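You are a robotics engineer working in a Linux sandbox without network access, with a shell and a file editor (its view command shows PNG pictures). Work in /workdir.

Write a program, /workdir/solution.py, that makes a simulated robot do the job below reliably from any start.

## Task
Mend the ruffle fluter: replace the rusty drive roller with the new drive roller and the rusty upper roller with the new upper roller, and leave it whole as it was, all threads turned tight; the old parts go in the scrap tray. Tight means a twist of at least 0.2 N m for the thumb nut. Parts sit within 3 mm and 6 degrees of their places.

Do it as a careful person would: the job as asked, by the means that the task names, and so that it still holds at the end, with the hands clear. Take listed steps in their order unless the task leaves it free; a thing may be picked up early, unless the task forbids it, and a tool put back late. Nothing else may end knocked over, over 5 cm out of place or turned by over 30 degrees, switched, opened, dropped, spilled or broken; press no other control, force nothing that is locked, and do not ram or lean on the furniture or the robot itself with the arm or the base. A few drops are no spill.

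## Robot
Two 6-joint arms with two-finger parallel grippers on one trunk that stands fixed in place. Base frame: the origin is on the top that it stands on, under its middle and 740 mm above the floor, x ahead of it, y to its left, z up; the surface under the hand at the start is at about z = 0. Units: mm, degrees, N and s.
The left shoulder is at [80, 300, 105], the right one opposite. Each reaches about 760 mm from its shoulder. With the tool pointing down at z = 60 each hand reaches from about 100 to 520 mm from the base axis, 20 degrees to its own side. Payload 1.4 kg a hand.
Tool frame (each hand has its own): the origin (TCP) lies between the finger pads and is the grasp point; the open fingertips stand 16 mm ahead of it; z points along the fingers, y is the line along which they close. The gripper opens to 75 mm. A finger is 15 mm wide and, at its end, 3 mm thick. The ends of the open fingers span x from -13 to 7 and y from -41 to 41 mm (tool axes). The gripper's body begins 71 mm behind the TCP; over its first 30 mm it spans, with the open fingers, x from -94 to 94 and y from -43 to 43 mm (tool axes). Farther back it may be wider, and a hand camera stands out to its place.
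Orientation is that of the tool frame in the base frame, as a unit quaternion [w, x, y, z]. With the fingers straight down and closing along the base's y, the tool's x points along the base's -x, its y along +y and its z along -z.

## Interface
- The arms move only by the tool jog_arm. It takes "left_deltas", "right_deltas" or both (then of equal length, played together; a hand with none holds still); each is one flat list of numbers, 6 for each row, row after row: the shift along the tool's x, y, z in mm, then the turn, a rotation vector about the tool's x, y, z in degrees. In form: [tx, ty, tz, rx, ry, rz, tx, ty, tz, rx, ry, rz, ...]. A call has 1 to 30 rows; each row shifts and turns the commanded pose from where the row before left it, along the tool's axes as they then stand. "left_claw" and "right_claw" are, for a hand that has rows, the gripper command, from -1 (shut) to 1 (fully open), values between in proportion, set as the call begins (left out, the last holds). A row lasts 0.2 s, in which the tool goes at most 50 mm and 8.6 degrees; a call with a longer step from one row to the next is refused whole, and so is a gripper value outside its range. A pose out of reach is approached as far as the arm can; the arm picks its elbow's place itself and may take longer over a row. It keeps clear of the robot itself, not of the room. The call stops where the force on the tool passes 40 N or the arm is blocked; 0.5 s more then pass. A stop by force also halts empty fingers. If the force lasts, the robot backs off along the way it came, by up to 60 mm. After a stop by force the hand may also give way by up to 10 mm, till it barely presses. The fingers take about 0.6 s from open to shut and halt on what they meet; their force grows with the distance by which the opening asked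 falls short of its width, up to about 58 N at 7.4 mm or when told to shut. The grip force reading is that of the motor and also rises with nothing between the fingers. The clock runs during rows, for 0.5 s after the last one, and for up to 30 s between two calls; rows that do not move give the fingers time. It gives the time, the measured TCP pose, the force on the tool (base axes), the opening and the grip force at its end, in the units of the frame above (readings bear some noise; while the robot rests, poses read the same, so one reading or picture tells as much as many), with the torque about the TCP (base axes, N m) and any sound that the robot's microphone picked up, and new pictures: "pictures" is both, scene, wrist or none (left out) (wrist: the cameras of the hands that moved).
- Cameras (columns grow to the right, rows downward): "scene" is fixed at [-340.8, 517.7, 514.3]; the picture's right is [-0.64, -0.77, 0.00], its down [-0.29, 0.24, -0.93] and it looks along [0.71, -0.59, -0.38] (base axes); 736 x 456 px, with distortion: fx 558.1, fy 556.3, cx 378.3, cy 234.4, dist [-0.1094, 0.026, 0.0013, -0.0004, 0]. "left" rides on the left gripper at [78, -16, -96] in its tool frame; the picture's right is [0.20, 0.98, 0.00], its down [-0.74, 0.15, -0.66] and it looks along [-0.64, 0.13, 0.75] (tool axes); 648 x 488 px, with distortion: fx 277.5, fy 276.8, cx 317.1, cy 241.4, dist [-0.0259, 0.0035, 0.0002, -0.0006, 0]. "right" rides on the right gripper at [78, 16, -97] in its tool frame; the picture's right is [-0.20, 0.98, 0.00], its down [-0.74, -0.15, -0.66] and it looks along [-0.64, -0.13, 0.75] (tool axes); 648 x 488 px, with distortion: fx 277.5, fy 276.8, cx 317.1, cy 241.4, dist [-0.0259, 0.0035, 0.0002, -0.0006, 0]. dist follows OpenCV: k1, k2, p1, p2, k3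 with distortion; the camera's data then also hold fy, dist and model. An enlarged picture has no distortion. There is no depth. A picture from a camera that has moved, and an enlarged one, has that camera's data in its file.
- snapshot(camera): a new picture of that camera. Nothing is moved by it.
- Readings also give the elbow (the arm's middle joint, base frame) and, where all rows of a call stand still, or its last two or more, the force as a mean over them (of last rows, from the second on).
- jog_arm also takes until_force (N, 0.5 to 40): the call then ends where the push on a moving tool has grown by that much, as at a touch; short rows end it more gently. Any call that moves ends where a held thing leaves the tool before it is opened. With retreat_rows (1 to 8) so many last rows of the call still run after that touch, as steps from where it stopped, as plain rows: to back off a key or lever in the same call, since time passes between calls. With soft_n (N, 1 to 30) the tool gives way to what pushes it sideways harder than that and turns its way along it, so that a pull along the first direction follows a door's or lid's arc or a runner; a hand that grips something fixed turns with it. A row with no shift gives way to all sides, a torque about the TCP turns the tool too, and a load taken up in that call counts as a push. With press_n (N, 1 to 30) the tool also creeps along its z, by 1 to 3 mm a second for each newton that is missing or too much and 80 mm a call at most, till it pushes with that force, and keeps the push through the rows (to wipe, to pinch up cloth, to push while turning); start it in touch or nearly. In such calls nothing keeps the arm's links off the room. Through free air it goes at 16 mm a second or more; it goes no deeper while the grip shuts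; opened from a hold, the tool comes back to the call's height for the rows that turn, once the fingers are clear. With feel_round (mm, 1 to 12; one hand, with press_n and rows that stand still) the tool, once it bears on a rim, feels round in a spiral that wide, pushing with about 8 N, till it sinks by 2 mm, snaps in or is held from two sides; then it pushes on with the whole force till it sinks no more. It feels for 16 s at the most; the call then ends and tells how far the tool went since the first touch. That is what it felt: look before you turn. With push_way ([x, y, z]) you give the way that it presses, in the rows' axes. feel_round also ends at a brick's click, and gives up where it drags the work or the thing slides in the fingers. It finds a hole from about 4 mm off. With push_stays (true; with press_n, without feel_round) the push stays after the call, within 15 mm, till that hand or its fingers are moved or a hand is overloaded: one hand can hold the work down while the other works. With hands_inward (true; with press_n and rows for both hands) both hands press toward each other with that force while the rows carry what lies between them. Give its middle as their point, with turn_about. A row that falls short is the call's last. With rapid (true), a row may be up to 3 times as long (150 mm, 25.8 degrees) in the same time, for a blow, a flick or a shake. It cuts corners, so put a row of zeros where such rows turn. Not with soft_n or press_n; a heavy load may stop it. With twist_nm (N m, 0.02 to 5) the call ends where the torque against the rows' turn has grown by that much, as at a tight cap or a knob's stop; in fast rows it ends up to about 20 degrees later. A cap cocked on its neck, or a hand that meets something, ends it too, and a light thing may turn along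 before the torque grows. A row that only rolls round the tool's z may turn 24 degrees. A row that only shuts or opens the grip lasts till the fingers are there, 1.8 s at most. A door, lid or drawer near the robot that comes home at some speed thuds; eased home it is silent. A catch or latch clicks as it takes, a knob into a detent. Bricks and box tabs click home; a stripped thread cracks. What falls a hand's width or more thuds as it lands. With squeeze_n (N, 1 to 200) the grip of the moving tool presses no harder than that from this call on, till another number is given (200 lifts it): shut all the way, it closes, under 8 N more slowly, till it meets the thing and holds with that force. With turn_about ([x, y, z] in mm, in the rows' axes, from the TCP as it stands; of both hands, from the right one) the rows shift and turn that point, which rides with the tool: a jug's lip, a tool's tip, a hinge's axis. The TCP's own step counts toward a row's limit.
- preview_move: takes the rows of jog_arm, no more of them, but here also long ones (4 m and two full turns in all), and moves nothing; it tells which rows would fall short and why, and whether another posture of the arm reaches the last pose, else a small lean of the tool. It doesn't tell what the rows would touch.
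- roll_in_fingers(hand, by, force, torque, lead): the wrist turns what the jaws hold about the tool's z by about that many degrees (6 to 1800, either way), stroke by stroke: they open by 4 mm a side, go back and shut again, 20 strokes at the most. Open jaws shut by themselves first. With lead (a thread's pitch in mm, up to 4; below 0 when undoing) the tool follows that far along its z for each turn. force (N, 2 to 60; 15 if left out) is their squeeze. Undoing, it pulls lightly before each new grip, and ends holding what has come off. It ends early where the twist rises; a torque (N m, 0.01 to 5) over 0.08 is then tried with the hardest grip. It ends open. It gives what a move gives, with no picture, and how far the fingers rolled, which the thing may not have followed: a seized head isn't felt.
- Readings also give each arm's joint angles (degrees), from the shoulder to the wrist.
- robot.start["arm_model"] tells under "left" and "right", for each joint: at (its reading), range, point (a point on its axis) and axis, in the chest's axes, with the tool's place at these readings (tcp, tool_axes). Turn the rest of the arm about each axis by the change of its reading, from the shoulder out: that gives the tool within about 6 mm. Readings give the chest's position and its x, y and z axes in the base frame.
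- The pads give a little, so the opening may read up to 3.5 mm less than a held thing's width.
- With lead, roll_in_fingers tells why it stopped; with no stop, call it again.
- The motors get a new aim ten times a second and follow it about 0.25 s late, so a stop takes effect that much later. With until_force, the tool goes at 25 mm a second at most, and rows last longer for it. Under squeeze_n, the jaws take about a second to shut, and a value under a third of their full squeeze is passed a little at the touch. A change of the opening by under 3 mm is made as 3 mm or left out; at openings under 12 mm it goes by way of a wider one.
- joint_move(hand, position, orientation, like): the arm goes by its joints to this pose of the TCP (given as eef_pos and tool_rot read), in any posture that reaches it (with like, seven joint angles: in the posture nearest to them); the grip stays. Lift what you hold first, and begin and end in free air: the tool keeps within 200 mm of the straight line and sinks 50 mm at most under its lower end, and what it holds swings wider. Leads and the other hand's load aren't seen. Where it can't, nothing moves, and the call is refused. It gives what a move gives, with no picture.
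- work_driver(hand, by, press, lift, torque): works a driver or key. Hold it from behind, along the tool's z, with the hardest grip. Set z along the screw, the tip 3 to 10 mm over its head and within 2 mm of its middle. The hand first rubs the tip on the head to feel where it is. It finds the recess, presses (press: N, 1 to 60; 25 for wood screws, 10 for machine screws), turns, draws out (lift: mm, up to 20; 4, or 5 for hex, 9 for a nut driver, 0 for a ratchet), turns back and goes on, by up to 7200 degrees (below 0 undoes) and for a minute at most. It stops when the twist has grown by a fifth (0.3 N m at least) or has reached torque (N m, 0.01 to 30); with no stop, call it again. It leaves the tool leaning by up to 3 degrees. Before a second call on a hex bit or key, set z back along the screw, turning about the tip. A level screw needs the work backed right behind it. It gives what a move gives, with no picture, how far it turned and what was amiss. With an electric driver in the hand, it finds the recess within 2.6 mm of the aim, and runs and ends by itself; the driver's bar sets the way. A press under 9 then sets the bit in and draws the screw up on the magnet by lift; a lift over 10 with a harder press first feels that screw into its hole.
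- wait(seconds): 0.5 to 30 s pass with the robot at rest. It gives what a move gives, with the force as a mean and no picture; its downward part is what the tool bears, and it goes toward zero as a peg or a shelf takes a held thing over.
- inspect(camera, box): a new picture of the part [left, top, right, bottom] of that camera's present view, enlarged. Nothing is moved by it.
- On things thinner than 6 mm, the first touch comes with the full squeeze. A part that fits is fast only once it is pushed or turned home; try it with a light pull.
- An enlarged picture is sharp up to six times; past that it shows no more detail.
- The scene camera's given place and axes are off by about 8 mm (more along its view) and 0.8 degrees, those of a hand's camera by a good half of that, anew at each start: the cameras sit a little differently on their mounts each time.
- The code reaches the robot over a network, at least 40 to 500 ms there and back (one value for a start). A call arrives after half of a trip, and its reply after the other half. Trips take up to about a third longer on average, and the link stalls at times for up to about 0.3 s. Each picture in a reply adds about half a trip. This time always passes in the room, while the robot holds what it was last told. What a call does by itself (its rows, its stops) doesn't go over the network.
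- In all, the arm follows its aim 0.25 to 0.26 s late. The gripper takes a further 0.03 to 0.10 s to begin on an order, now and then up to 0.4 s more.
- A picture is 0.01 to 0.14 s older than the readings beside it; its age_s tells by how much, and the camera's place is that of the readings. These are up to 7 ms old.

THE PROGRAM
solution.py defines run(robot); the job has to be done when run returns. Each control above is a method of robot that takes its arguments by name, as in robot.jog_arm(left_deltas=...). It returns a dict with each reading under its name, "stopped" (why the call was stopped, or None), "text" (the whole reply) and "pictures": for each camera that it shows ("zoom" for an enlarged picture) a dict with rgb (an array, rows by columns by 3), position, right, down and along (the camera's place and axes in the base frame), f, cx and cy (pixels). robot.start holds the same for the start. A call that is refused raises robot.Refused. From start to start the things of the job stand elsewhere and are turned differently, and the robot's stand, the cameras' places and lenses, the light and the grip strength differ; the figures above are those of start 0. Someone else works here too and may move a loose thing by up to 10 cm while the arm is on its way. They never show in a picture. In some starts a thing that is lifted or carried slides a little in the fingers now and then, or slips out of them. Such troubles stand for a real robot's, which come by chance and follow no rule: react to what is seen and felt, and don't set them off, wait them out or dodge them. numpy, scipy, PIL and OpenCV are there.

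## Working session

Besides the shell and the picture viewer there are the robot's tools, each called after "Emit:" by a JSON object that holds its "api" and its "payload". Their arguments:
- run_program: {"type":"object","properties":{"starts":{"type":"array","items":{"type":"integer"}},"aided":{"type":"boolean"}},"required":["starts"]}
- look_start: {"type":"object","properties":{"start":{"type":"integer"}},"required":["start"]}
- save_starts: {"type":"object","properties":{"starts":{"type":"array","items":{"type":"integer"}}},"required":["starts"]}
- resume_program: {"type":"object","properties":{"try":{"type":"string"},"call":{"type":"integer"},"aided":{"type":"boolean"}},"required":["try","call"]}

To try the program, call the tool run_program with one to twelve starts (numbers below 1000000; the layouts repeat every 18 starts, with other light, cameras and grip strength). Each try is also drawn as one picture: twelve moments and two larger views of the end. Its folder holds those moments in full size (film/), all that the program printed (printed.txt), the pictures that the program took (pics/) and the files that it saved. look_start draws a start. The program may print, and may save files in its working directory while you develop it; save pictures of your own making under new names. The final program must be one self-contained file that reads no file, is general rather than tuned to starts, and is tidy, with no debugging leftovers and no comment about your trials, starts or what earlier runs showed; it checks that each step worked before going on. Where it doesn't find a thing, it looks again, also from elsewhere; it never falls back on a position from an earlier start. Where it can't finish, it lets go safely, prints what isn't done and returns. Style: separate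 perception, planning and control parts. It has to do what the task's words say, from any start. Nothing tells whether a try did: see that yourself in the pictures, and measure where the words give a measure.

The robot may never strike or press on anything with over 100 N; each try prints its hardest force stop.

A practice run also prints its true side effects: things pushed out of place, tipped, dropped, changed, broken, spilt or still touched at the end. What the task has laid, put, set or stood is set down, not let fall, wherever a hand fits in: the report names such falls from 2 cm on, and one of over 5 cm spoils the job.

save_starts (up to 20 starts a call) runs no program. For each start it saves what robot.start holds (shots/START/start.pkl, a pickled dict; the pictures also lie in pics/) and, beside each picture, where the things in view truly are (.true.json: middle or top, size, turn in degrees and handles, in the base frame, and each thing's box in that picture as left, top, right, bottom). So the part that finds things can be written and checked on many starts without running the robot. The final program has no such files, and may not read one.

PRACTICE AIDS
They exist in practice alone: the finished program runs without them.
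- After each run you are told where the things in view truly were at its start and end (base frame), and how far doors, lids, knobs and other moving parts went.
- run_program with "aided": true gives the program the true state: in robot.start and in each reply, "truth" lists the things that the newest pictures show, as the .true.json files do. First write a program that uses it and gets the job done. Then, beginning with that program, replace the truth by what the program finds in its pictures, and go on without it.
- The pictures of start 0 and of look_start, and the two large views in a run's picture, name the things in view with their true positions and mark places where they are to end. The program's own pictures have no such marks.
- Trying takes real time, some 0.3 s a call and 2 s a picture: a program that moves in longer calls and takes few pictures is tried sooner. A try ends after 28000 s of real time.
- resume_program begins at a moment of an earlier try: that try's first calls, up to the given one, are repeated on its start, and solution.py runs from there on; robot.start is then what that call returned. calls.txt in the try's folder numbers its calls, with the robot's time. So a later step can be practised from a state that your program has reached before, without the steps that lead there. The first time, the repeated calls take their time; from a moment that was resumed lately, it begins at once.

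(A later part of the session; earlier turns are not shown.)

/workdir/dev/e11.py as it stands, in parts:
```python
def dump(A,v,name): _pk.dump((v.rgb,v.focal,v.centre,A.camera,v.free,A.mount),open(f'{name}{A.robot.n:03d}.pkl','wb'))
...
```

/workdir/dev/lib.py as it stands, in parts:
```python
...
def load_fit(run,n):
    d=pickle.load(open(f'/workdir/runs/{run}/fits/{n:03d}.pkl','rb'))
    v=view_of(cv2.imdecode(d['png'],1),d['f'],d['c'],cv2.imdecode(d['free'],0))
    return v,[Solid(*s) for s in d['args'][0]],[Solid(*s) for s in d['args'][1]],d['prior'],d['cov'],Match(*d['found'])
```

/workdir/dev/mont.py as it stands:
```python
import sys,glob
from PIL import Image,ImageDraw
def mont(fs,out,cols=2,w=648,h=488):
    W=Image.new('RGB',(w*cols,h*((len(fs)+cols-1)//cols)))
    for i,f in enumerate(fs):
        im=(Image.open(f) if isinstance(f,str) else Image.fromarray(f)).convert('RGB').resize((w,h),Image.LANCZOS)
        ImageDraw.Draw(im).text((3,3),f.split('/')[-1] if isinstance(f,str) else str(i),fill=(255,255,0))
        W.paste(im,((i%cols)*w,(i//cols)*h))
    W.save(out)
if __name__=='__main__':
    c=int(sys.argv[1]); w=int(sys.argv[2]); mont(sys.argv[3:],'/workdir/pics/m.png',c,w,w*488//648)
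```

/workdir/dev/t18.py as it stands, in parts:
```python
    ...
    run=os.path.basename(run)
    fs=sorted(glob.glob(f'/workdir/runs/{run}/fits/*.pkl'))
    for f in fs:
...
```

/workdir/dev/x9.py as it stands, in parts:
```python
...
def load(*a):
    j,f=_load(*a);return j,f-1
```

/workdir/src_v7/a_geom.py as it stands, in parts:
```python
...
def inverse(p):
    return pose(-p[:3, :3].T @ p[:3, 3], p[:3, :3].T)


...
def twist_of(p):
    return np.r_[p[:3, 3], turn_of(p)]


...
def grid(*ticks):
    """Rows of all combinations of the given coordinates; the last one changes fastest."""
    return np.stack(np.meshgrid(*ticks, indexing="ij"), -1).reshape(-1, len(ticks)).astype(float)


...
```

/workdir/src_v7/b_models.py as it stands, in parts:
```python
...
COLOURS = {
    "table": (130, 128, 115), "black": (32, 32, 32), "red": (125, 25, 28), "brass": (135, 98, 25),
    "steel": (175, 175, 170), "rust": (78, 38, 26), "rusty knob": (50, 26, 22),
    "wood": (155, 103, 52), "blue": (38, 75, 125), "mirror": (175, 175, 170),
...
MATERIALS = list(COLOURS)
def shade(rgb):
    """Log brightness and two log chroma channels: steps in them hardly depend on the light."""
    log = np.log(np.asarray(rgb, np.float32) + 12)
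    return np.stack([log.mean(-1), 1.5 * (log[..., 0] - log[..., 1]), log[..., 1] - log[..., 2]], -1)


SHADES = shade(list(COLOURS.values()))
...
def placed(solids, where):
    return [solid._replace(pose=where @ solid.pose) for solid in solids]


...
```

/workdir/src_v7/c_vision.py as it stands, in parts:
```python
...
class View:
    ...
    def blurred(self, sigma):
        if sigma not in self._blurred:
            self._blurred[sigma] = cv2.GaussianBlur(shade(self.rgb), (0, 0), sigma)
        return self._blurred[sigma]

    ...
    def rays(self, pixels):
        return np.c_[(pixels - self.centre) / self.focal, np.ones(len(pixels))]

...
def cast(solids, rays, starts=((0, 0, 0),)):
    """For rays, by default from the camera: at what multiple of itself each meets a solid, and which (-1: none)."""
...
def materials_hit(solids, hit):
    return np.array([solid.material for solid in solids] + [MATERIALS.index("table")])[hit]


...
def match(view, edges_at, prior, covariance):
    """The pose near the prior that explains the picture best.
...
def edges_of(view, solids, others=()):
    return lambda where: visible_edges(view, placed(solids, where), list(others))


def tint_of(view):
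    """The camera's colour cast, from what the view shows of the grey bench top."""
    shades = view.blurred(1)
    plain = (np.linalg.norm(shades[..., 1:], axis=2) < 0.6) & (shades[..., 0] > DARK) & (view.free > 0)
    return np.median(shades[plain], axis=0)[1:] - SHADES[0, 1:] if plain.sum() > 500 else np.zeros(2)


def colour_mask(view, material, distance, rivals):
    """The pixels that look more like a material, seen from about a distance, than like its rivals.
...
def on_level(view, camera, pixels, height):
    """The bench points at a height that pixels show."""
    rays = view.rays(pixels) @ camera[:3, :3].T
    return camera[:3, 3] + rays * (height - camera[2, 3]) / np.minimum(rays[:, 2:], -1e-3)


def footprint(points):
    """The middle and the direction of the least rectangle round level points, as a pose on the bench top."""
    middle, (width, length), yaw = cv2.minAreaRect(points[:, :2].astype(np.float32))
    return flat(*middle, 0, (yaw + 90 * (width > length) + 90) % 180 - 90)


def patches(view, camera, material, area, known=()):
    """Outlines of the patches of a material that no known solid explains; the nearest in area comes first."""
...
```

View /workdir/pics/m.png

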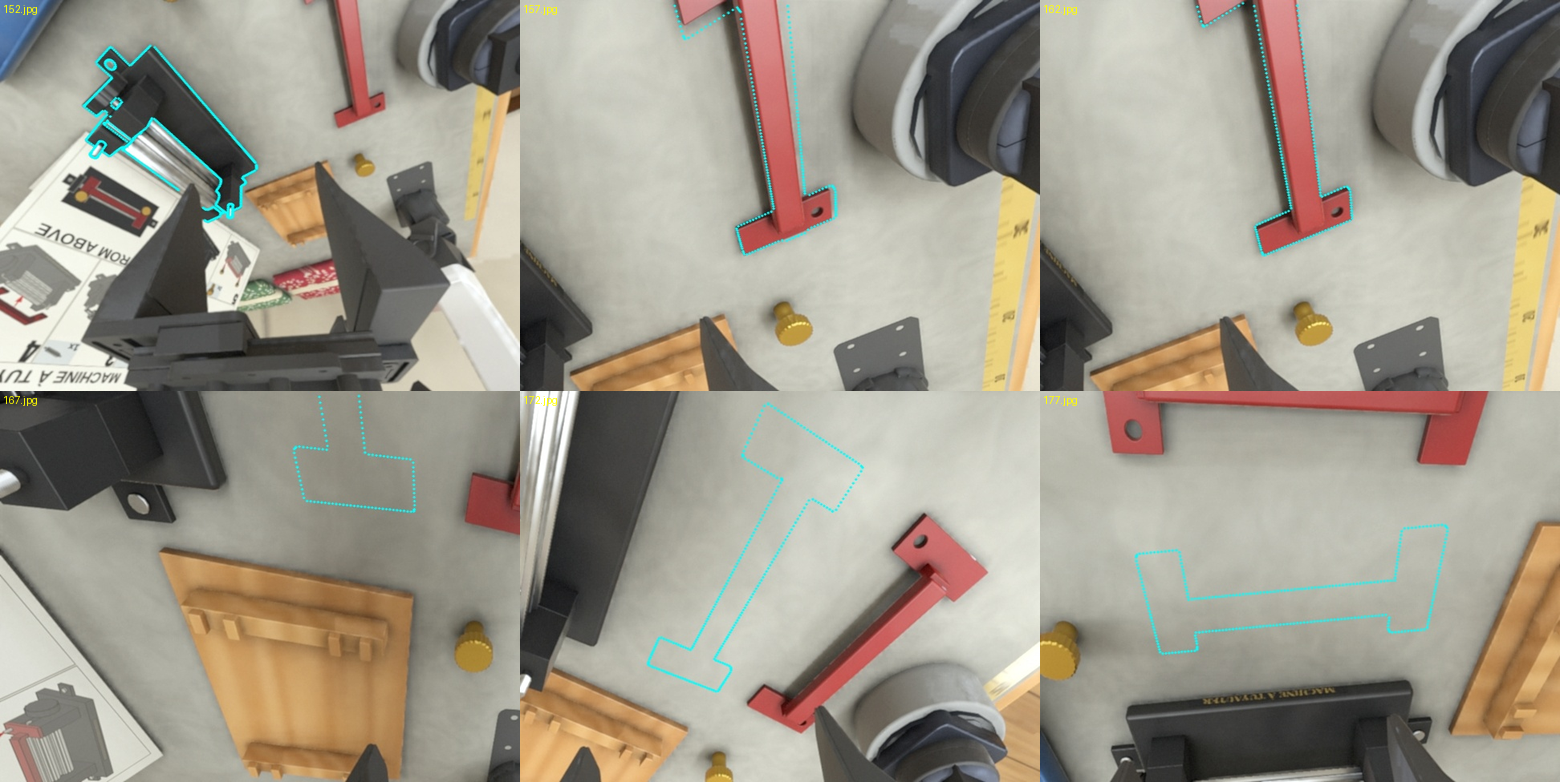

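```bash
cd /workdir/dev; grep -E "^(>+ (look_for)|!!|  = (sight)|  fit)" ../runs/035_start93/log.txt | sed -n 17,50p | cut -c1-130
```

```text
  fit165 score 0.64 n212 f517 d[-0.2  2.5 -0.3 -2.   0.3  0.5] sd[0.3 0.9 1.5 0.9 0.5 0.2] 0.7s
  = sight yoke [-218.4, 25.8, 12.0] [-120.0, 18.2, 0.1, 0.0, -0.0, 0.0]  err[96.0, -4.8, 0.1] tilt0 
>>>>>> look_for yoke right [-192.0, 112.1, 190.0, -138.8, 101.3, 12.2] 0.2
  fit166 score 0.80 n122 f278 d[0.4 2.6 0.7 0.3 0.  0.3] sd[0.5 0.3 0.6 0.1 0.1 0.2] 0.3s
  fit167 score 0.00 n100 f511 d[0. 0. 0. 0. 0. 0.] sd[12.1 12.1  0.6  0.2  0.2  8. ] 0.6s
  fit168 score 0.00 n100 f511 d[0. 0. 0. 0. 0. 0.] sd[12.1 12.1  0.6  0.2  0.2  8. ] 0.5s
  fit169 score 0.00 n27 f782 d[0. 0. 0. 0. 0. 0.] sd[12.1 12.1  0.7  0.2  0.2  8. ] 0.2s
  = sight yoke None [-120.0, 18.2, 0.1, 0.0, -0.0, 0.0]  err[96.0, -4.8, 0.1] tilt0 
>>>>>> look_for yoke right [-89.8, -5.0, 190.0, -155.8, 77.5, 10.5] 0.2
  fit170 score 0.71 n395 f278 d[-3.4 -1.3 -1.9 -0.3  0.5 -0. ] sd[0.1 0.4 0.3 0.1 0.1 0.1] 0.7s
  fit171 score 0.00 n274 f519 d[0. 0. 0. 0. 0. 0.] sd[12.1 12.1  0.5  0.2  0.2  8. ] 0.8s
  fit172 score 0.00 n274 f519 d[0. 0. 0. 0. 0. 0.] sd[12.1 12.1  0.5  0.2  0.2  8. ] 0.9s
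  fit173 score 0.00 n163 f451 d[0. 0. 0. 0. 0. 0.] sd[12.1 12.1  0.5  0.2  0.2  8. ] 0.7s
  fit174 score 0.18 n215 f768 d[ 0.3 -0.1 -0.   0.   0.  -0.7] sd[ 0.4 12.1  0.6  0.2  0.2  0.6] 0.9s
  = sight yoke None [-120.0, 18.2, 0.1, 0.0, -0.0, 0.0]  err[96.0, -4.8, 0.1] tilt0 
>>>>>> look_for yoke right [-153.6, -7.3, 190.0, -11.1, 171.2, 3.0] 0.1
  fit175 score 0.62 n522 f278 d[ 5.3 -0.2  1.9  0.  -0.5  0. ] sd[0.3 0.2 0.3 0.1 0.1 0.1] 1.0s
  fit176 score 0.00 n270 f587 d[0. 0. 0. 0. 0. 0.] sd[12.1 12.1  0.5  0.2  0.2  8. ] 0.9s
  fit177 score 0.00 n270 f587 d[0. 0. 0. 0. 0. 0.] sd[12.1 12.1  0.5  0.2  0.2  8. ] 0.9s
  fit178 score 0.22 n209 f674 d[59.7 31.6  0.1 -0.  -0.   1.4] sd[0.9 0.4 0.4 0.2 0.2 0.9] 0.9s
  fit179 score 0.72 n154 f425 d[-13.7 -46.7   0.1   0.   -0.1  -1.7] sd[0.1 0.3 0.5 0.2 0.2 0.1] 0.7s
  fit180 score 0.83 n129 f425 d[-1.2  6.5  1.7  1.4  0.7 -2.1] sd[0.4 0.5 1.5 0.8 0.7 0.2] 0.6s
  fit181 score 0.80 n138 f425 d[-0.4  3.7  0.2 -0.2 -0.1 -1.2] sd[0.3 0.3 1.4 1.  0.6 0.2] 0.6s
  fit182 score 0.79 n120 f425 d[-1.2 -7.3  0.6 -3.9  2.1  0.7] sd[0.5 1.1 1.7 1.8 0.6 0.4] 0.6s
  fit183 score 0.67 n126 f425 d[-1.1 -3.3  0.9 -0.8  0.5  2.3] sd[0.4 1.  1.5 1.9 0.8 0.3] 0.6s
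  fit184 score 0.85 n149 f425 d[ 0.9  1.  -6.9  4.3  0.5  0.5] sd[0.4 0.4 1.5 1.5 0.5 0.3] 0.6s
  fit185 score 0.87 n150 f425 d[ 0.3 -0.6 -1.5  2.  -0.2  0.4] sd[0.3 0.4 1.3 1.4 0.5 0.3] 0.6s
  fit186 score 0.86 n149 f425 d[ 0.1 -0.2 -0.5  0.7 -0.1  0.1] sd[0.3 0.4 1.2 1.4 0.5 0.3] 0.6s
  fit187 score 0.83 n130 f425 d[ 0.4  0.6 -2.1  1.1 -0.1  0.2] sd[0.8 1.  4.  2.  0.7 0.3] 0.6s
  fit188 score 0.81 n149 f425 d[  2.7   5.5 -10.2  -3.6  -2.   -0.7] sd[0.3 0.5 1.  1.5 0.5 0.3] 0.5s
  fit189 score 0.85 n149 f425 d[-0.1  0.3  0.4 -0.9 -0.  -0.2] sd[0.3 0.5 1.1 1.5 0.5 0.3] 0.6s
  fit190 score 0.86 n149 f425 d[-0.   0.1  0.2 -0.3  0.  -0.1] sd[0.3 0.5 1.1 1.5 0.5 0.3] 0.6s
  = sight yoke [-218.9, 24.5, 15.1] [-219.0, 24.1, 3.2, -1.9, 0.3, -6.8]  err[-2.9, 1.5, 3.2] tilt0 
  fit191 score 0.97 n231 f348 d[-0.4 -6.6  0.5  1.9 -0.4 -0. ] sd[0.2 0.1 0.5 0.4 0.5 0.1] 0.1s
```

```bash
cd /workdir/dev; cat > t50.py <<'E'
from lib import *
v,so,ot,prior,cov,m=load_fit('035_start93',170);cam=inverse(m.pose)
v.tint=tint_of(v);print(v.tint)
mask=colour_mask(v,'red',cam[2,3],MATERIALS)
for p in patches(v,cam,'red',5000,[]):
    print(len(p),p.mean(0),twist_of(footprint(on_level(v,cam,p,12))),cv2.contourArea(on_level(v,cam,p,20)[:,:2].astype(np.float32)))
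im=v.rgb.copy();im2=im.copy();im2[mask]=(0,255,0);im2[v.free==0]//=2
cv2.imwrite('/workdir/pics/m.png',np.hstack([im,im2])[...,::-1])
E
python3 t50.py
```

```text
[-0.01 -0.01]
40 [371.38 206.45] [-207.69   93.57    0.      0.      0.    -79.76] 792.1121034434764
```

View /workdir/pics/m.png

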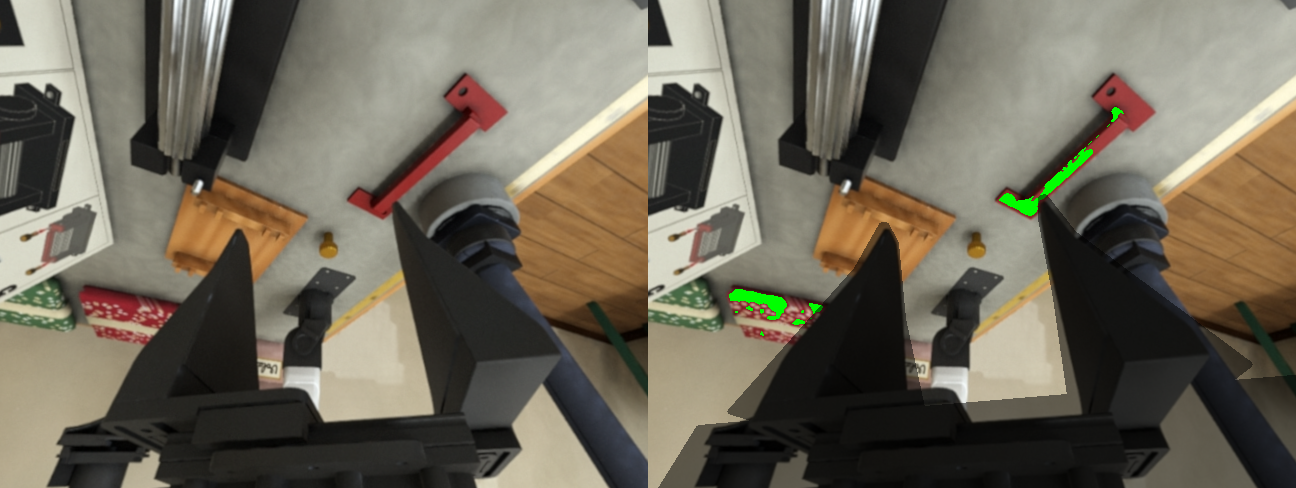

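```bash
cd /workdir/dev; cat > t51.py <<'E'
from lib import *
import os,random
random.seed(0);D={k:[] for k in('red','rust','rusty knob','wood','brass')}
for run in sorted(glob.glob('/workdir/runs/03[0-2]_*')):
    fs=sorted(glob.glob(run+'/fits/*.pkl'));random.shuffle(fs)
    for f in fs[:45]:
        v,so,ot,prior,cov,m=load_fit(os.path.basename(run),int(os.path.basename(f)[:-4]))
        if m.score<0.75: continue
        S=placed(so,m.pose)+ot;px=grid(np.arange(5,v.size[0]-5,5.),np.arange(5,v.size[1]-5,5.))
        px=px[v.free[px[:,1].astype(int),px[:,0].astype(int)]>0]
        hs=[cast(S,v.rays(px+d))[1] for d in((3,3),(-3,3),(3,-3),(-3,-3))];mats=[materials_hit(S,h) for h in hs]
        ok=(np.ptp(mats,axis=0)==0)&(hs[0]>=0)&(hs[0]<len(so));t=tint_of(v)
        sh=v.blurred(1)[px[:,1].astype(int),px[:,0].astype(int)]-np.r_[0,t]
        for k in D:
            s=sh[ok&(mats[0]==MATERIALS.index(k))]
            if len(s)>25: D[k].append((f,s[np.random.choice(len(s),60)]))
pickle.dump(D,open('hues.pkl','wb'))
im=np.full((500,900,3),255,np.uint8)
for k,c in(('red',(0,0,255)),('rust',(0,0,0)),('rusty knob',(120,120,120)),('wood',(0,160,0)),('brass',(0,200,230))):
    print(k,len(D[k]))
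    for _,s in D[k][:300]:
        for p in s[:25]: cv2.circle(im,(int(50+p[1]*300),int(400-p[2]*250)),1,c,-1)
for k in MATERIALS: p=SHADES[MATERIALS.index(k)];cv2.circle(im,(int(50+p[1]*300),int(400-p[2]*250)),7,(255,0,0),2)
cv2.imwrite('/workdir/pics/m.png',im)
E
time python3 t51.py
```

```text
red 246
rust 199
rusty knob 70
wood 20
brass 371
real	4m59.956s
user	4m54.176s
sys	0m2.404s
```

View /workdir/pics/m.png

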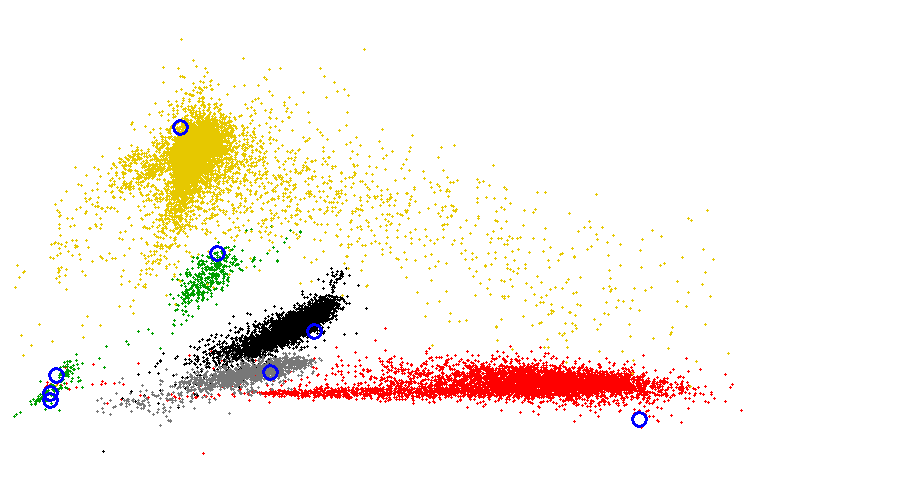

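```bash
cd /workdir/dev; cat > t52.py <<'E'
from lib import *
import os,random,lib
D=pickle.load(open('hues.pkl','rb'))
for k in D:
    a=np.vstack([s for _,s in D[k]]);print(k,np.percentile(a,[5,50,95],axis=0).round(2).tolist(),SHADES[MATERIALS.index(k)])
i=MATERIALS.index('red');old=SHADES[i].copy();new=shade((125,37,34));print(new)
for sh in(old,new):
    SHADES[i]=sh
    sharp=[np.mean(np.linalg.norm(s[:,None,1:]-SHADES[:,1:],axis=2).argmin(1)==i) for _,s in D['red']]
    print('red share pct',np.percentile(sharp,[2,5,10,25,50]),{k:np.mean([np.mean(np.linalg.norm(s[:,None,1:]-SHADES[:,1:],axis=2).argmin(1)==i) for _,s in D[k]]).round(3) for k in D})
out=[]
for f,_ in D['red'][::2]:
    v,so,ot,prior,cov,m=load_fit(f.split('/')[3],int(os.path.basename(f)[:-4]));r=[]
    for sh in(old,new):
        SHADES[i]=sh;r.append(match(v,edges_of(v,so,ot),prior,cov))
    out.append((r[0].score,r[1].score,np.linalg.norm(twist_of(inverse(r[0].pose)@r[1].pose)[:3])))
out=np.array(out);print(out.mean(0),np.percentile(out[:,1]-out[:,0],[0,5,50,95,100]),np.percentile(out[:,2],[50,95,100]))
E
time python3 t52.py
```

```text
red [[3.33, 0.93, 0.01], [3.96, 1.62, 0.06], [4.53, 1.95, 0.13]] [ 4.07  1.96 -0.08]
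rust [[3.4, 0.61, 0.18], [3.95, 0.82, 0.29], [4.26, 0.92, 0.37]] [4.02 0.88 0.27]
rusty knob [[2.97, 0.38, 0.0], [3.83, 0.66, 0.1], [4.32, 0.83, 0.16]] [3.76 0.73 0.11]
wood [[3.98, -0.02, 0.01], [4.69, 0.5, 0.47], [5.23, 0.63, 0.59]] [4.67 0.56 0.59]
brass [[3.5, 0.33, 0.64], [4.03, 0.49, 0.96], [4.78, 1.1, 1.11]] [4.43 0.43 1.09]
[4.21 1.54 0.06]
red share pct [0.02 0.19 0.39 0.62 0.82] {'red': np.float64(0.746), 'rust': np.float64(0.0), 'rusty knob': np.float64(0.0), 'wood': np.float64(0.0), 'brass': np.float64(0.02)}
red share pct [0.1  0.5  0.64 0.85 0.97] {'red': np.float64(0.88), 'rust': np.float64(0.0), 'rusty knob': np.float64(0.0), 'wood': np.float64(0.0), 'brass': np.float64(0.031)}
[0.84 0.85 0.08] [-0.03 -0.01  0.    0.05  0.14] [0.04 0.2  0.79]
real	3m47.583s
user	3m46.567s
sys	0m0.910s
```

```bash
cd /workdir/dev; sed -i 's/"red": (125, 25, 28)/"red": (123, 39, 36)/' ../src/b_models.py; python3 t11.py | grep -cE "L|VIA|FAIL"; rm -rf ../runs/027* ../runs/028*; ./mk.sh -; df -h /workdir | tail -1
```

```text
0
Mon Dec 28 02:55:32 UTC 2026
/dev/vda        252G   20G   62G  25% /
```

Emit:
{"api": "run_program", "payload": {"starts": [100,101,102,103,104,105,106,107,108,109,110,111], "aided": true}}

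```text
start 100: the program ran to its end; ended at 3147 s after 1420 calls; force stops 0; side effects: none; picture: runs/036_start100/film.png
truly, at the start (base frame, mm): new drive roller middle [274.0, 308.0, 35.0], turned 180.0 degrees; new upper roller middle [354.0, 317.0, 35.0], turned 180.0 degrees; fluter yoke middle [260.0, 50.0, 101.0], turned -90.0 degrees; thumb nut middle [239.0, 124.0, 112.0], turned -90.0 degrees; thumb nut middle [281.0, -24.0, 112.0], turned -90.0 degrees; rusty drive roller middle [260.0, 40.0, 52.0], turned 179.0 degrees; rusty upper roller middle [260.0, 50.0, 80.0], turned -177.0 degrees; scrap tray top [260.0, -240.0, 4.0], turned -90.0 degrees; roller cradle middle [313.0, 317.0, 19.0], turned -90.0 degrees; scrap tray middle [260.0, -240.0, 15.0], turned -90.0 degrees; leaflet middle [551.0, 125.0, 133.0], turned -95.0 degrees; fabric remnant middle [295.0, -560.0, 15.0], turned -93.0 degrees; fabric remnant middle [575.0, -560.0, 15.0], turned -87.0 degrees; fabric remnant middle [295.0, 660.0, 15.0], turned -88.0 degrees; fabric remnant middle [575.0, 660.0, 15.0], turned -91.0 degrees
truly, at the end (base frame, mm): new drive roller middle [274.0, 308.0, 35.0], turned 180.0 degrees; new upper roller middle [354.0, 317.0, 35.0], turned 180.0 degrees; fluter yoke middle [260.0, 50.0, 101.0], turned -90.0 degrees; thumb nut middle [167.0, 152.0, 17.0], turned -156.0 degrees; thumb nut middle [281.0, 19.0, 33.0], turned -39.0 degrees; rusty drive roller middle [260.0, 40.0, 52.0], turned 0.0 degrees; rusty upper roller middle [260.0, 50.0, 80.0], turned 0.0 degrees; scrap tray top [260.0, -240.0, 4.0], turned -90.0 degrees; roller cradle middle [313.0, 317.0, 19.0], turned -90.0 degrees; fabric remnant middle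 [295.0, -560.0, 15.0], turned -93.0 degrees; scrap tray middle [260.0, -240.0, 15.0], turned -90.0 degrees; fabric remnant middle [295.0, 660.0, 15.0], turned -88.0 degrees; notions box middle [30.0, -622.0, 60.0], turned -180.0 degrees; fabric remnant middle [575.0, -560.0, 15.0], turned -87.0 degrees; leaflet middle [551.0, 125.0, 133.0], turned -95.0 degrees; notions box middle [30.0, 722.0, 60.0], turned 0.0 degrees
Stopped: the right thumb nut is not to be seen. Not done: take off the right thumb nut; take off the yoke; scrap the rusty upper roller; scrap the rusty drive roller; fit the new drive roller; fit the new upper roller; fit the yoke; screw on the left thumb nut; screw on the right thumb nut; check the work.

start 101: the program ran to its end; ended at 1317 s after 829 calls; force stops 0; side effects: none; picture: runs/036_start101/film.png
truly, at the start (base frame, mm): new drive roller middle [268.0, 269.0, 35.0], turned 173.0 degrees; new upper roller middle [349.0, 269.0, 35.0], turned 173.0 degrees; fluter yoke middle [310.0, 0.0, 101.0], turned -90.0 degrees; thumb nut middle [289.0, 74.0, 112.0], turned -90.0 degrees; thumb nut middle [331.0, -74.0, 112.0], turned -90.0 degrees; rusty drive roller middle [310.0, -10.0, 52.0], turned 179.0 degrees; rusty upper roller middle [310.0, 0.0, 80.0], turned -177.0 degrees; scrap tray top [310.0, -290.0, 4.0], turned -90.0 degrees; roller cradle middle [308.0, 274.0, 19.0], turned -97.0 degrees; scrap tray middle [310.0, -290.0, 15.0], turned -90.0 degrees; leaflet middle [623.0, -44.0, 133.0], turned -103.0 degrees; fabric remnant middle [345.0, 610.0, 15.0], turned -88.0 degrees; fabric remnant middle [345.0, -610.0, 15.0], turned -93.0 degrees; fabric remnant middle [625.0, -610.0, 15.0],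 turned -87.0 degrees; fabric remnant middle [625.0, 610.0, 15.0], turned -91.0 degrees
truly, at the end (base frame, mm): new drive roller middle [310.0, -9.0, 52.0], turned 180.0 degrees; new upper roller middle [310.0, 1.0, 80.0], turned 0.0 degrees; fluter yoke middle [310.0, 0.0, 101.0], turned -90.0 degrees; thumb nut middle [289.0, 74.0, 112.0], turned -70.0 degrees; thumb nut middle [331.0, -74.0, 112.0], turned -99.0 degrees; rusty drive roller middle [275.0, -285.0, 22.0], turned -29.0 degrees; rusty upper roller middle [339.0, -299.0, 18.0], turned -15.0 degrees; scrap tray top [310.0, -290.0, 4.0], turned -90.0 degrees; scrap tray middle [310.0, -290.0, 15.0], turned -90.0 degrees; roller cradle middle [309.0, 274.0, 19.0], turned -97.0 degrees; fabric remnant middle [345.0, -610.0, 15.0], turned -93.0 degrees; fabric remnant middle [345.0, 610.0, 15.0], turned -88.0 degrees; notions box middle [80.0, 672.0, 60.0], turned 0.0 degrees; notions box middle [80.0, -672.0, 60.0], turned -180.0 degrees; fabric remnant middle [625.0, -610.0, 15.0], turned -87.0 degrees
The fluter is mended and the rusty rollers are in the scrap tray.

start 102: the program ran to its end; ended at 1177 s after 650 calls; force stops 0; side effects: none; picture: runs/036_start102/film.png
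truly, at the start (base frame, mm): new drive roller middle [252.0, 326.0, 35.0], turned 169.0 degrees; new upper roller middle [333.0, 321.0, 35.0], turned 169.0 degrees; fluter yoke middle [260.0, 50.0, 101.0], turned -90.0 degrees; thumb nut middle [239.0, 124.0, 112.0], turned -90.0 degrees; thumb nut middle [281.0, -24.0, 112.0], turned -90.0 degrees; rusty drive roller middle [260.0, 40.0, 52.0], turned 179.0 degrees; rusty upper roller middle [260.0, 50.0, 80.0], turned -177.0 degrees; scrap tray top [260.0, -240.0, 4.0], turned -90.0 degrees; roller cradle middle [293.0, 328.0, 19.0], turned -101.0 degrees; scrap tray middle [260.0, -240.0, 15.0], turned -90.0 degrees; leaflet middle [576.0, 114.0, 133.0], turned -95.0 degrees; fabric remnant middle [295.0, -560.0, 15.0], turned -93.0 degrees; fabric remnant middle [575.0, -560.0, 15.0], turned -87.0 degrees; fabric remnant middle [295.0, 660.0, 15.0], turned -88.0 degrees; fabric remnant middle [575.0, 660.0, 15.0], turned -91.0 degrees
truly, at the end (base frame, mm): new drive roller middle [260.0, 41.0, 52.0], turned 180.0 degrees; new upper roller middle [260.0, 51.0, 80.0], turned 0.0 degrees; fluter yoke middle [261.0, 51.0, 101.0], turned -90.0 degrees; thumb nut middle [239.0, 124.0, 112.0], turned -124.0 degrees; thumb nut middle [281.0, -24.0, 112.0], turned -121.0 degrees; rusty drive roller middle [236.0, -237.0, 22.0], turned 174.0 degrees; rusty upper roller middle [294.0, -251.0, 18.0], turned 165.0 degrees; scrap tray top [260.0, -240.0, 4.0], turned -90.0 degrees; roller cradle middle [291.0, 329.0, 19.0], turned -101.0 degrees; fabric remnant middle [295.0, -560.0, 15.0], turned -93.0 degrees; scrap tray middle [260.0, -240.0, 15.0], turned -90.0 degrees; fabric remnant middle [295.0, 660.0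, 15.0], turned -88.0 degrees; notions box middle [30.0, -622.0, 60.0], turned -180.0 degrees; fabric remnant middle [575.0, -560.0, 15.0], turned -87.0 degrees; notions box middle [30.0, 722.0, 60.0], turned 0.0 degrees; leaflet middle [576.0, 114.0, 133.0], turned -95.0 degrees
The fluter is mended and the rusty rollers are in the scrap tray.

start 103: the program ran to its end; ended at 1080 s after 662 calls; force stops 0; side effects: none; picture: runs/036_start103/film.png
truly, at the start (base frame, mm): new drive roller middle [256.0, 240.0, 35.0], turned -159.0 degrees; new upper roller middle [327.0, 277.0, 35.0], turned -159.0 degrees; fluter yoke middle [310.0, 0.0, 101.0], turned -90.0 degrees; thumb nut middle [289.0, 74.0, 112.0], turned -90.0 degrees; thumb nut middle [331.0, -74.0, 112.0], turned -90.0 degrees; rusty drive roller middle [310.0, -10.0, 52.0], turned 179.0 degrees; rusty upper roller middle [310.0, 0.0, 80.0], turned -177.0 degrees; scrap tray top [310.0, -290.0, 4.0], turned -90.0 degrees; scrap tray middle [310.0, -290.0, 15.0], turned -90.0 degrees; roller cradle middle [289.0, 263.0, 19.0], turned -69.0 degrees; leaflet middle [605.0, 92.0, 133.0], turned -84.0 degrees; fabric remnant middle [345.0, 610.0, 15.0], turned -88.0 degrees; fabric remnant middle [345.0, -610.0, 15.0], turned -93.0 degrees; fabric remnant middle [625.0, 610.0, 15.0], turned -91.0 degrees; fabric remnant middle [625.0, -610.0, 15.0], turned -87.0 degrees
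truly, at the end (base frame, mm): new drive roller middle [310.0, -9.0, 52.0], turned 180.0 degrees; new upper roller middle [310.0, 1.0, 80.0], turned -180.0 degrees; fluter yoke middle [310.0, 1.0, 101.0], turned -90.0 degrees; thumb nut middle [289.0, 74.0, 112.0], turned -124.0 degrees; thumb nut middle [331.0, -74.0, 112.0], turned -121.0 degrees; rusty drive roller middle [285.0, -287.0, 22.0], turned 174.0 degrees; rusty upper roller middle [341.0, -300.0, 18.0], turned 165.0 degrees; scrap tray top [310.0, -290.0, 4.0], turned -90.0 degrees; scrap tray middle [310.0, -290.0, 15.0], turned -90.0 degrees; roller cradle middle [289.0, 263.0, 19.0], turned -69.0 degrees; fabric remnant middle [345.0, -610.0, 15.0], turned -93.0 degrees; fabric remnant middle [345.0, 610.0, 15.0], turned -88.0 degrees; notions box middle [80.0, -672.0, 60.0], turned -180.0 degrees; fabric remnant middle [625.0, 610.0, 15.0], turned -91.0 degrees; fabric remnant middle [625.0, -610.0, 15.0], turned -87.0 degrees
The fluter is mended and the rusty rollers are in the scrap tray.

start 104: the program ran to its end; ended at 1149 s after 698 calls; force stops 0; side effects: none; picture: runs/036_start104/film.png
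truly, at the start (base frame, mm): new drive roller middle [253.0, 248.0, 35.0], turned 163.0 degrees; new upper roller middle [333.0, 234.0, 35.0], turned 163.0 degrees; fluter yoke middle [310.0, 0.0, 101.0], turned -90.0 degrees; thumb nut middle [289.0, 74.0, 112.0], turned -90.0 degrees; thumb nut middle [331.0, -74.0, 112.0], turned -90.0 degrees; rusty drive roller middle [310.0, -10.0, 52.0], turned 179.0 degrees; rusty upper roller middle [310.0, 0.0, 80.0], turned -177.0 degrees; scrap tray top [310.0, -290.0, 4.0], turned -90.0 degrees; scrap tray middle [310.0, -290.0, 15.0], turned -90.0 degrees; roller cradle middle [294.0, 246.0, 19.0], turned -107.0 degrees; fabric remnant middle [345.0, 610.0, 15.0], turned -88.0 degrees; fabric remnant middle [345.0, -610.0, 15.0], turned -93.0 degrees; leaflet middle [601.0, 17.0, 133.0], turned -100.0 degrees; fabric remnant middle [625.0, 610.0, 15.0], turned -91.0 degrees; fabric remnant middle [625.0, -610.0, 15.0], turned -87.0 degrees
truly, at the end (base frame, mm): new drive roller middle [310.0, -9.0, 52.0], turned 180.0 degrees; new upper roller middle [310.0, 1.0, 80.0], turned 0.0 degrees; fluter yoke middle [309.0, 0.0, 101.0], turned -90.0 degrees; thumb nut middle [289.0, 74.0, 112.0], turned 175.0 degrees; thumb nut middle [331.0, -74.0, 112.0], turned -123.0 degrees; rusty drive roller middle [273.0, -284.0, 22.0], turned -24.0 degrees; rusty upper roller middle [338.0, -298.0, 18.0], turned -15.0 degrees; scrap tray top [310.0, -290.0, 4.0], turned -90.0 degrees; scrap tray middle [310.0, -290.0, 15.0], turned -90.0 degrees; roller cradle middle [293.0, 246.0, 19.0], turned -107.0 degrees; fabric remnant middle [345.0, -610.0, 15.0], turned -93.0 degrees; fabric remnant middle [345.0, 610.0, 15.0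], turned -88.0 degrees; notions box middle [80.0, 672.0, 60.0], turned 0.0 degrees; notions box middle [80.0, -672.0, 60.0], turned -180.0 degrees; fabric remnant middle [625.0, -610.0, 15.0], turned -87.0 degrees
The fluter is mended and the rusty rollers are in the scrap tray.

start 105: the program ran to its end; ended at 1196 s after 637 calls; force stops 0; side effects: none; picture: runs/036_start105/film.png
truly, at the start (base frame, mm): new drive roller middle [269.0, 290.0, 35.0], turned -175.0 degrees; new upper roller middle [348.0, 307.0, 35.0], turned -175.0 degrees; fluter yoke middle [310.0, 50.0, 101.0], turned -90.0 degrees; thumb nut middle [289.0, 124.0, 112.0], turned -90.0 degrees; thumb nut middle [331.0, -24.0, 112.0], turned -90.0 degrees; rusty drive roller middle [310.0, 40.0, 52.0], turned 179.0 degrees; rusty upper roller middle [310.0, 50.0, 80.0], turned -177.0 degrees; scrap tray top [310.0, -240.0, 4.0], turned -90.0 degrees; roller cradle middle [308.0, 304.0, 19.0], turned -85.0 degrees; scrap tray middle [310.0, -240.0, 15.0], turned -90.0 degrees; leaflet middle [584.0, -74.0, 133.0], turned -75.0 degrees; fabric remnant middle [345.0, -560.0, 15.0], turned -93.0 degrees; fabric remnant middle [625.0, -560.0, 15.0], turned -87.0 degrees; fabric remnant middle [345.0, 660.0, 15.0], turned -88.0 degrees; fabric remnant middle [625.0, 660.0, 15.0], turned -91.0 degrees
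truly, at the end (base frame, mm): new drive roller middle [310.0, 41.0, 52.0], turned 180.0 degrees; new upper roller middle [310.0, 51.0, 80.0], turned 180.0 degrees; fluter yoke middle [310.0, 51.0, 101.0], turned -90.0 degrees; thumb nut middle [289.0, 124.0, 112.0], turned -124.0 degrees; thumb nut middle [331.0, -24.0, 112.0], turned 161.0 degrees; rusty drive roller middle [283.0, -236.0, 22.0], turned 174.0 degrees; rusty upper roller middle [343.0, -248.0, 18.0], turned 165.0 degrees; scrap tray top [310.0, -240.0, 4.0], turned -90.0 degrees; roller cradle middle [307.0, 304.0, 19.0], turned -85.0 degrees; scrap tray middle [310.0, -240.0, 15.0], turned -90.0 degrees; fabric remnant middle [345.0, -560.0, 15.0], turned -93.0 degrees; fabric remnant middle [345.0, 660.0, 15.0], turned -88.0 degrees; notions box middle [80.0, -622.0, 60.0], turned -180.0 degrees; notions box middle [80.0, 722.0, 60.0], turned 0.0 degrees; fabric remnant middle [625.0, -560.0, 15.0], turned -87.0 degrees; leaflet middle [584.0, -74.0, 133.0], turned -75.0 degrees
The fluter is mended and the rusty rollers are in the scrap tray.

start 106: the program ran to its end; ended at 1067 s after 635 calls; force stops 0; side effects: none; picture: runs/036_start106/film.png
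truly, at the start (base frame, mm): new drive roller middle [243.0, 156.0, 35.0], turned -145.0 degrees; new upper roller middle [302.0, 210.0, 35.0], turned -145.0 degrees; fluter yoke middle [260.0, -100.0, 101.0], turned -90.0 degrees; thumb nut middle [239.0, -26.0, 112.0], turned -90.0 degrees; thumb nut middle [281.0, -174.0, 112.0], turned -90.0 degrees; rusty drive roller middle [260.0, -110.0, 52.0], turned 179.0 degrees; rusty upper roller middle [260.0, -100.0, 80.0], turned -177.0 degrees; roller cradle middle [269.0, 187.0, 19.0], turned -55.0 degrees; scrap tray middle [260.0, -390.0, 15.0], turned -90.0 degrees; fabric remnant middle [295.0, 510.0, 15.0], turned -88.0 degrees; fabric remnant middle [575.0, 510.0, 15.0], turned -91.0 degrees; leaflet middle [538.0, 2.0, 133.0], turned -87.0 degrees; fabric remnant middle [295.0, -710.0, 15.0], turned -93.0 degrees
truly, at the end (base frame, mm): new drive roller middle [260.0, -109.0, 52.0], turned 180.0 degrees; new upper roller middle [260.0, -99.0, 80.0], turned -180.0 degrees; fluter yoke middle [260.0, -100.0, 101.0], turned -90.0 degrees; thumb nut middle [239.0, -26.0, 112.0], turned -117.0 degrees; thumb nut middle [281.0, -174.0, 112.0], turned -121.0 degrees; rusty drive roller middle [225.0, -383.0, 22.0], turned -26.0 degrees; rusty upper roller middle [287.0, -399.0, 18.0], turned 165.0 degrees; scrap tray top [260.0, -390.0, 4.0], turned -90.0 degrees; scrap tray middle [260.0, -390.0, 15.0], turned -90.0 degrees; fabric remnant middle [295.0, 510.0, 15.0], turned -88.0 degrees; roller cradle middle [269.0, 187.0, 19.0], turned -55.0 degrees; notions box middle [30.0, 572.0, 60.0], turned 0.0 degrees; fabric remnant middle [295.0, -710.0, 15.0], turned -93.0 degrees; fabric remnant middle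 [575.0, 510.0, 15.0], turned -91.0 degrees
The fluter is mended and the rusty rollers are in the scrap tray.

start 107: the program ran to its end; ended at 1105 s after 636 calls; force stops 0; side effects: none; picture: runs/036_start107/film.png
truly, at the start (base frame, mm): new drive roller middle [310.0, 225.0, 35.0], turned -169.0 degrees; new upper roller middle [386.0, 250.0, 35.0], turned -169.0 degrees; fluter yoke middle [310.0, 0.0, 101.0], turned -90.0 degrees; thumb nut middle [289.0, 74.0, 112.0], turned -90.0 degrees; thumb nut middle [331.0, -74.0, 112.0], turned -90.0 degrees; rusty drive roller middle [310.0, -10.0, 52.0], turned 179.0 degrees; rusty upper roller middle [310.0, 0.0, 80.0], turned -177.0 degrees; scrap tray top [310.0, -290.0, 4.0], turned -90.0 degrees; roller cradle middle [346.0, 242.0, 19.0], turned -79.0 degrees; scrap tray middle [310.0, -290.0, 15.0], turned -90.0 degrees; leaflet middle [586.0, 23.0, 133.0], turned -85.0 degrees; fabric remnant middle [345.0, 610.0, 15.0], turned -88.0 degrees; fabric remnant middle [345.0, -610.0, 15.0], turned -93.0 degrees; fabric remnant middle [625.0, 610.0, 15.0], turned -91.0 degrees; fabric remnant middle [625.0, -610.0, 15.0], turned -87.0 degrees
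truly, at the end (base frame, mm): new drive roller middle [310.0, -9.0, 52.0], turned 180.0 degrees; new upper roller middle [310.0, 1.0, 80.0], turned 180.0 degrees; fluter yoke middle [309.0, 0.0, 101.0], turned -90.0 degrees; thumb nut middle [289.0, 74.0, 112.0], turned -122.0 degrees; thumb nut middle [331.0, -74.0, 112.0], turned -123.0 degrees; rusty drive roller middle [283.0, -285.0, 22.0], turned 175.0 degrees; rusty upper roller middle [342.0, -300.0, 18.0], turned 165.0 degrees; scrap tray top [310.0, -290.0, 4.0], turned -90.0 degrees; scrap tray middle [310.0, -290.0, 15.0], turned -90.0 degrees; roller cradle middle [345.0, 242.0, 19.0], turned -79.0 degrees; fabric remnant middle [345.0, -610.0, 15.0], turned -93.0 degrees; fabric remnant middle [345.0, 610.0, 15.0], turned -88.0 degrees; notions box middle [80.0, -672.0, 60.0], turned -180.0 degrees; notions box middle [80.0, 672.0, 60.0], turned 0.0 degrees; fabric remnant middle [625.0, -610.0, 15.0], turned -87.0 degrees; fabric remnant middle [625.0, 610.0, 15.0], turned -91.0 degrees
The fluter is mended and the rusty rollers are in the scrap tray.

start 108: the program ran to its end; ended at 3386 s after 1500 calls; force stops 0; side effects: none; picture: runs/036_start108/film.png
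truly, at the start (base frame, mm): new drive roller middle [200.0, 175.0, 35.0], turned 168.0 degrees; new upper roller middle [280.0, 168.0, 35.0], turned 168.0 degrees; fluter yoke middle [310.0, -100.0, 101.0], turned -90.0 degrees; thumb nut middle [289.0, -26.0, 112.0], turned -90.0 degrees; thumb nut middle [331.0, -174.0, 112.0], turned -90.0 degrees; rusty drive roller middle [310.0, -110.0, 52.0], turned 179.0 degrees; rusty upper roller middle [310.0, -100.0, 80.0], turned -177.0 degrees; scrap tray top [310.0, -390.0, 4.0], turned -90.0 degrees; scrap tray middle [310.0, -390.0, 15.0], turned -90.0 degrees; roller cradle middle [240.0, 177.0, 19.0], turned -102.0 degrees; fabric remnant middle [345.0, 510.0, 15.0], turned -88.0 degrees; leaflet middle [579.0, -70.0, 133.0], turned -83.0 degrees; fabric remnant middle [625.0, 510.0, 15.0], turned -91.0 degrees; notions box middle [80.0, 572.0, 60.0], turned 0.0 degrees; fabric remnant middle [345.0, -710.0, 15.0], turned -93.0 degrees
truly, at the end (base frame, mm): new drive roller middle [310.0, -109.0, 52.0], turned -180.0 degrees; new upper roller middle [310.0, -99.0, 80.0], turned -180.0 degrees; fluter yoke middle [312.0, -108.0, 106.0], turned -89.0 degrees; thumb nut middle [134.0, 76.0, 17.0], turned -153.0 degrees; thumb nut middle [211.0, -181.0, 17.0], turned -46.0 degrees; rusty drive roller middle [275.0, -386.0, 22.0], turned -24.0 degrees; rusty upper roller middle [337.0, -397.0, 18.0], turned -15.0 degrees; scrap tray top [310.0, -390.0, 4.0], turned -90.0 degrees; scrap tray middle [310.0, -390.0, 15.0], turned -90.0 degrees; fabric remnant middle [345.0, 510.0, 15.0], turned -88.0 degrees; notions box middle [80.0, 572.0, 60.0], turned 0.0 degrees; roller cradle middle [239.0, 177.0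, 19.0], turned -102.0 degrees; fabric remnant middle [345.0, -710.0, 15.0], turned -93.0 degrees; fabric remnant middle [625.0, 510.0, 15.0], turned -91.0 degrees; notions box middle [80.0, -772.0, 60.0], turned -180.0 degrees; leaflet middle [579.0, -70.0, 133.0], turned -83.0 degrees
Stopped: the yoke is not in the hand. Not done: fit the yoke; screw on the left thumb nut; screw on the right thumb nut; check the work.

start 109: the program ran to its end; ended at 1344 s after 673 calls; force stops 0; side effects: none; picture: runs/036_start109/film.png
truly, at the start (base frame, mm): new drive roller middle [252.0, 243.0, 35.0], turned 174.0 degrees; new upper roller middle [332.0, 245.0, 35.0], turned 174.0 degrees; fluter yoke middle [310.0, -50.0, 101.0], turned -90.0 degrees; thumb nut middle [289.0, 24.0, 112.0], turned -90.0 degrees; thumb nut middle [331.0, -124.0, 112.0], turned -90.0 degrees; rusty drive roller middle [310.0, -60.0, 52.0], turned 179.0 degrees; rusty upper roller middle [310.0, -50.0, 80.0], turned -177.0 degrees; scrap tray top [310.0, -340.0, 4.0], turned -90.0 degrees; scrap tray middle [310.0, -340.0, 15.0], turned -90.0 degrees; roller cradle middle [292.0, 249.0, 19.0], turned -96.0 degrees; fabric remnant middle [345.0, 560.0, 15.0], turned -88.0 degrees; leaflet middle [611.0, -85.0, 133.0], turned -101.0 degrees; fabric remnant middle [625.0, 560.0, 15.0], turned -91.0 degrees; fabric remnant middle [345.0, -660.0, 15.0], turned -93.0 degrees; fabric remnant middle [625.0, -660.0, 15.0], turned -87.0 degrees
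truly, at the end (base frame, mm): new drive roller middle [310.0, -59.0, 52.0], turned -180.0 degrees; new upper roller middle [310.0, -49.0, 80.0], turned -180.0 degrees; fluter yoke middle [309.0, -49.0, 101.0], turned -90.0 degrees; thumb nut middle [289.0, 24.0, 112.0], turned -176.0 degrees; thumb nut middle [331.0, -124.0, 112.0], turned -135.0 degrees; rusty drive roller middle [285.0, -336.0, 22.0], turned 174.0 degrees; rusty upper roller middle [338.0, -349.0, 18.0], turned -15.0 degrees; scrap tray top [310.0, -340.0, 4.0], turned -90.0 degrees; scrap tray middle [310.0, -340.0, 15.0], turned -90.0 degrees; roller cradle middle [291.0, 249.0, 19.0], turned -96.0 degrees; fabric remnant middle [345.0, 560.0, 15.0], turned -88.0 degrees; notions box middle [80.0, 622.0, 60.0], turned 0.0 degrees; fabric remnant middle [345.0, -660.0, 15.0], turned -93.0 degrees; notions box middle [80.0, -722.0, 60.0], turned -180.0 degrees; fabric remnant middle [625.0, 560.0, 15.0], turned -91.0 degrees
The fluter is mended and the rusty rollers are in the scrap tray.

start 110: the program ran to its end; ended at 1253 s after 751 calls; force stops 0; side effects: none; picture: runs/036_start110/film.png
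truly, at the start (base frame, mm): new drive roller middle [268.0, 170.0, 35.0], turned -175.0 degrees; new upper roller middle [346.0, 187.0, 35.0], turned -175.0 degrees; fluter yoke middle [310.0, -100.0, 101.0], turned -90.0 degrees; thumb nut middle [331.0, -174.0, 112.0], turned -90.0 degrees; rusty drive roller middle [310.0, -110.0, 52.0], turned 179.0 degrees; rusty upper roller middle [310.0, -100.0, 80.0], turned -177.0 degrees; scrap tray top [310.0, -390.0, 4.0], turned -90.0 degrees; scrap tray middle [310.0, -390.0, 15.0], turned -90.0 degrees; roller cradle middle [306.0, 184.0, 19.0], turned -85.0 degrees; leaflet middle [593.0, -181.0, 133.0], turned -97.0 degrees; fabric remnant middle [345.0, 510.0, 15.0], turned -88.0 degrees; fabric remnant middle [625.0, 510.0, 15.0], turned -91.0 degrees; notions box middle [80.0, 572.0, 60.0], turned 0.0 degrees; fabric remnant middle [345.0, -710.0, 15.0], turned -93.0 degrees
truly, at the end (base frame, mm): new drive roller middle [310.0, -109.0, 52.0], turned -180.0 degrees; new upper roller middle [310.0, -99.0, 80.0], turned -180.0 degrees; fluter yoke middle [310.0, -100.0, 101.0], turned -90.0 degrees; thumb nut middle [289.0, -26.0, 112.0], turned 179.0 degrees; thumb nut middle [331.0, -174.0, 112.0], turned -123.0 degrees; rusty drive roller middle [275.0, -383.0, 22.0], turned -24.0 degrees; rusty upper roller middle [345.0, -400.0, 18.0], turned 165.0 degrees; scrap tray top [310.0, -390.0, 4.0], turned -90.0 degrees; scrap tray middle [310.0, -390.0, 15.0], turned -90.0 degrees; fabric remnant middle [345.0, 510.0, 15.0], turned -88.0 degrees; roller cradle middle [306.0, 184.0, 19.0], turned -85.0 degrees; notions box middle [80.0, 572.0, 60.0], turned 0.0 degrees; fabric remnant middle [345.0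, -710.0, 15.0], turned -93.0 degrees; leaflet middle [593.0, -181.0, 133.0], turned -97.0 degrees; fabric remnant middle [625.0, 510.0, 15.0], turned -91.0 degrees; notions box middle [80.0, -772.0, 60.0], turned -180.0 degrees
The fluter is mended and the rusty rollers are in the scrap tray.

start 111: the program ran to its end; ended at 1094 s after 661 calls; force stops 0; side effects: none; picture: runs/036_start111/film.png
truly, at the start (base frame, mm): new drive roller middle [210.0, 189.0, 35.0], turned 174.0 degrees; new upper roller middle [290.0, 191.0, 35.0], turned 174.0 degrees; fluter yoke middle [310.0, -50.0, 101.0], turned -90.0 degrees; thumb nut middle [289.0, 24.0, 112.0], turned -90.0 degrees; thumb nut middle [331.0, -124.0, 112.0], turned -90.0 degrees; rusty drive roller middle [310.0, -60.0, 52.0], turned 179.0 degrees; rusty upper roller middle [310.0, -50.0, 80.0], turned -177.0 degrees; scrap tray top [310.0, -340.0, 4.0], turned -90.0 degrees; scrap tray middle [310.0, -340.0, 15.0], turned -90.0 degrees; roller cradle middle [250.0, 195.0, 19.0], turned -96.0 degrees; leaflet middle [507.0, 78.0, 133.0], turned -89.0 degrees; fabric remnant middle [345.0, 560.0, 15.0], turned -88.0 degrees; fabric remnant middle [625.0, 560.0, 15.0], turned -91.0 degrees; fabric remnant middle [345.0, -660.0, 15.0], turned -93.0 degrees; fabric remnant middle [625.0, -660.0, 15.0], turned -87.0 degrees
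truly, at the end (base frame, mm): new drive roller middle [310.0, -59.0, 52.0], turned 180.0 degrees; new upper roller middle [310.0, -50.0, 80.0], turned 180.0 degrees; fluter yoke middle [309.0, -51.0, 101.0], turned -90.0 degrees; thumb nut middle [289.0, 24.0, 112.0], turned -117.0 degrees; thumb nut middle [331.0, -124.0, 112.0], turned -124.0 degrees; rusty drive roller middle [286.0, -336.0, 22.0], turned 174.0 degrees; rusty upper roller middle [343.0, -348.0, 18.0], turned 165.0 degrees; scrap tray top [310.0, -340.0, 4.0], turned -90.0 degrees; scrap tray middle [310.0, -340.0, 15.0], turned -90.0 degrees; fabric remnant middle [345.0, 560.0, 15.0], turned -88.0 degrees; roller cradle middle [249.0, 195.0, 19.0], turned -96.0 degrees; fabric remnant middle [345.0, -660.0, 15.0], turned -93.0 degrees; notions box middle [80.0, 622.0, 60.0], turned 0.0 degrees; notions box middle [80.0, -722.0, 60.0], turned -180.0 degrees; leaflet middle [507.0, 78.0, 133.0], turned -89.0 degrees; fabric remnant middle [625.0, 560.0, 15.0], turned -91.0 degrees
The fluter is mended and the rusty rollers are in the scrap tray.
```

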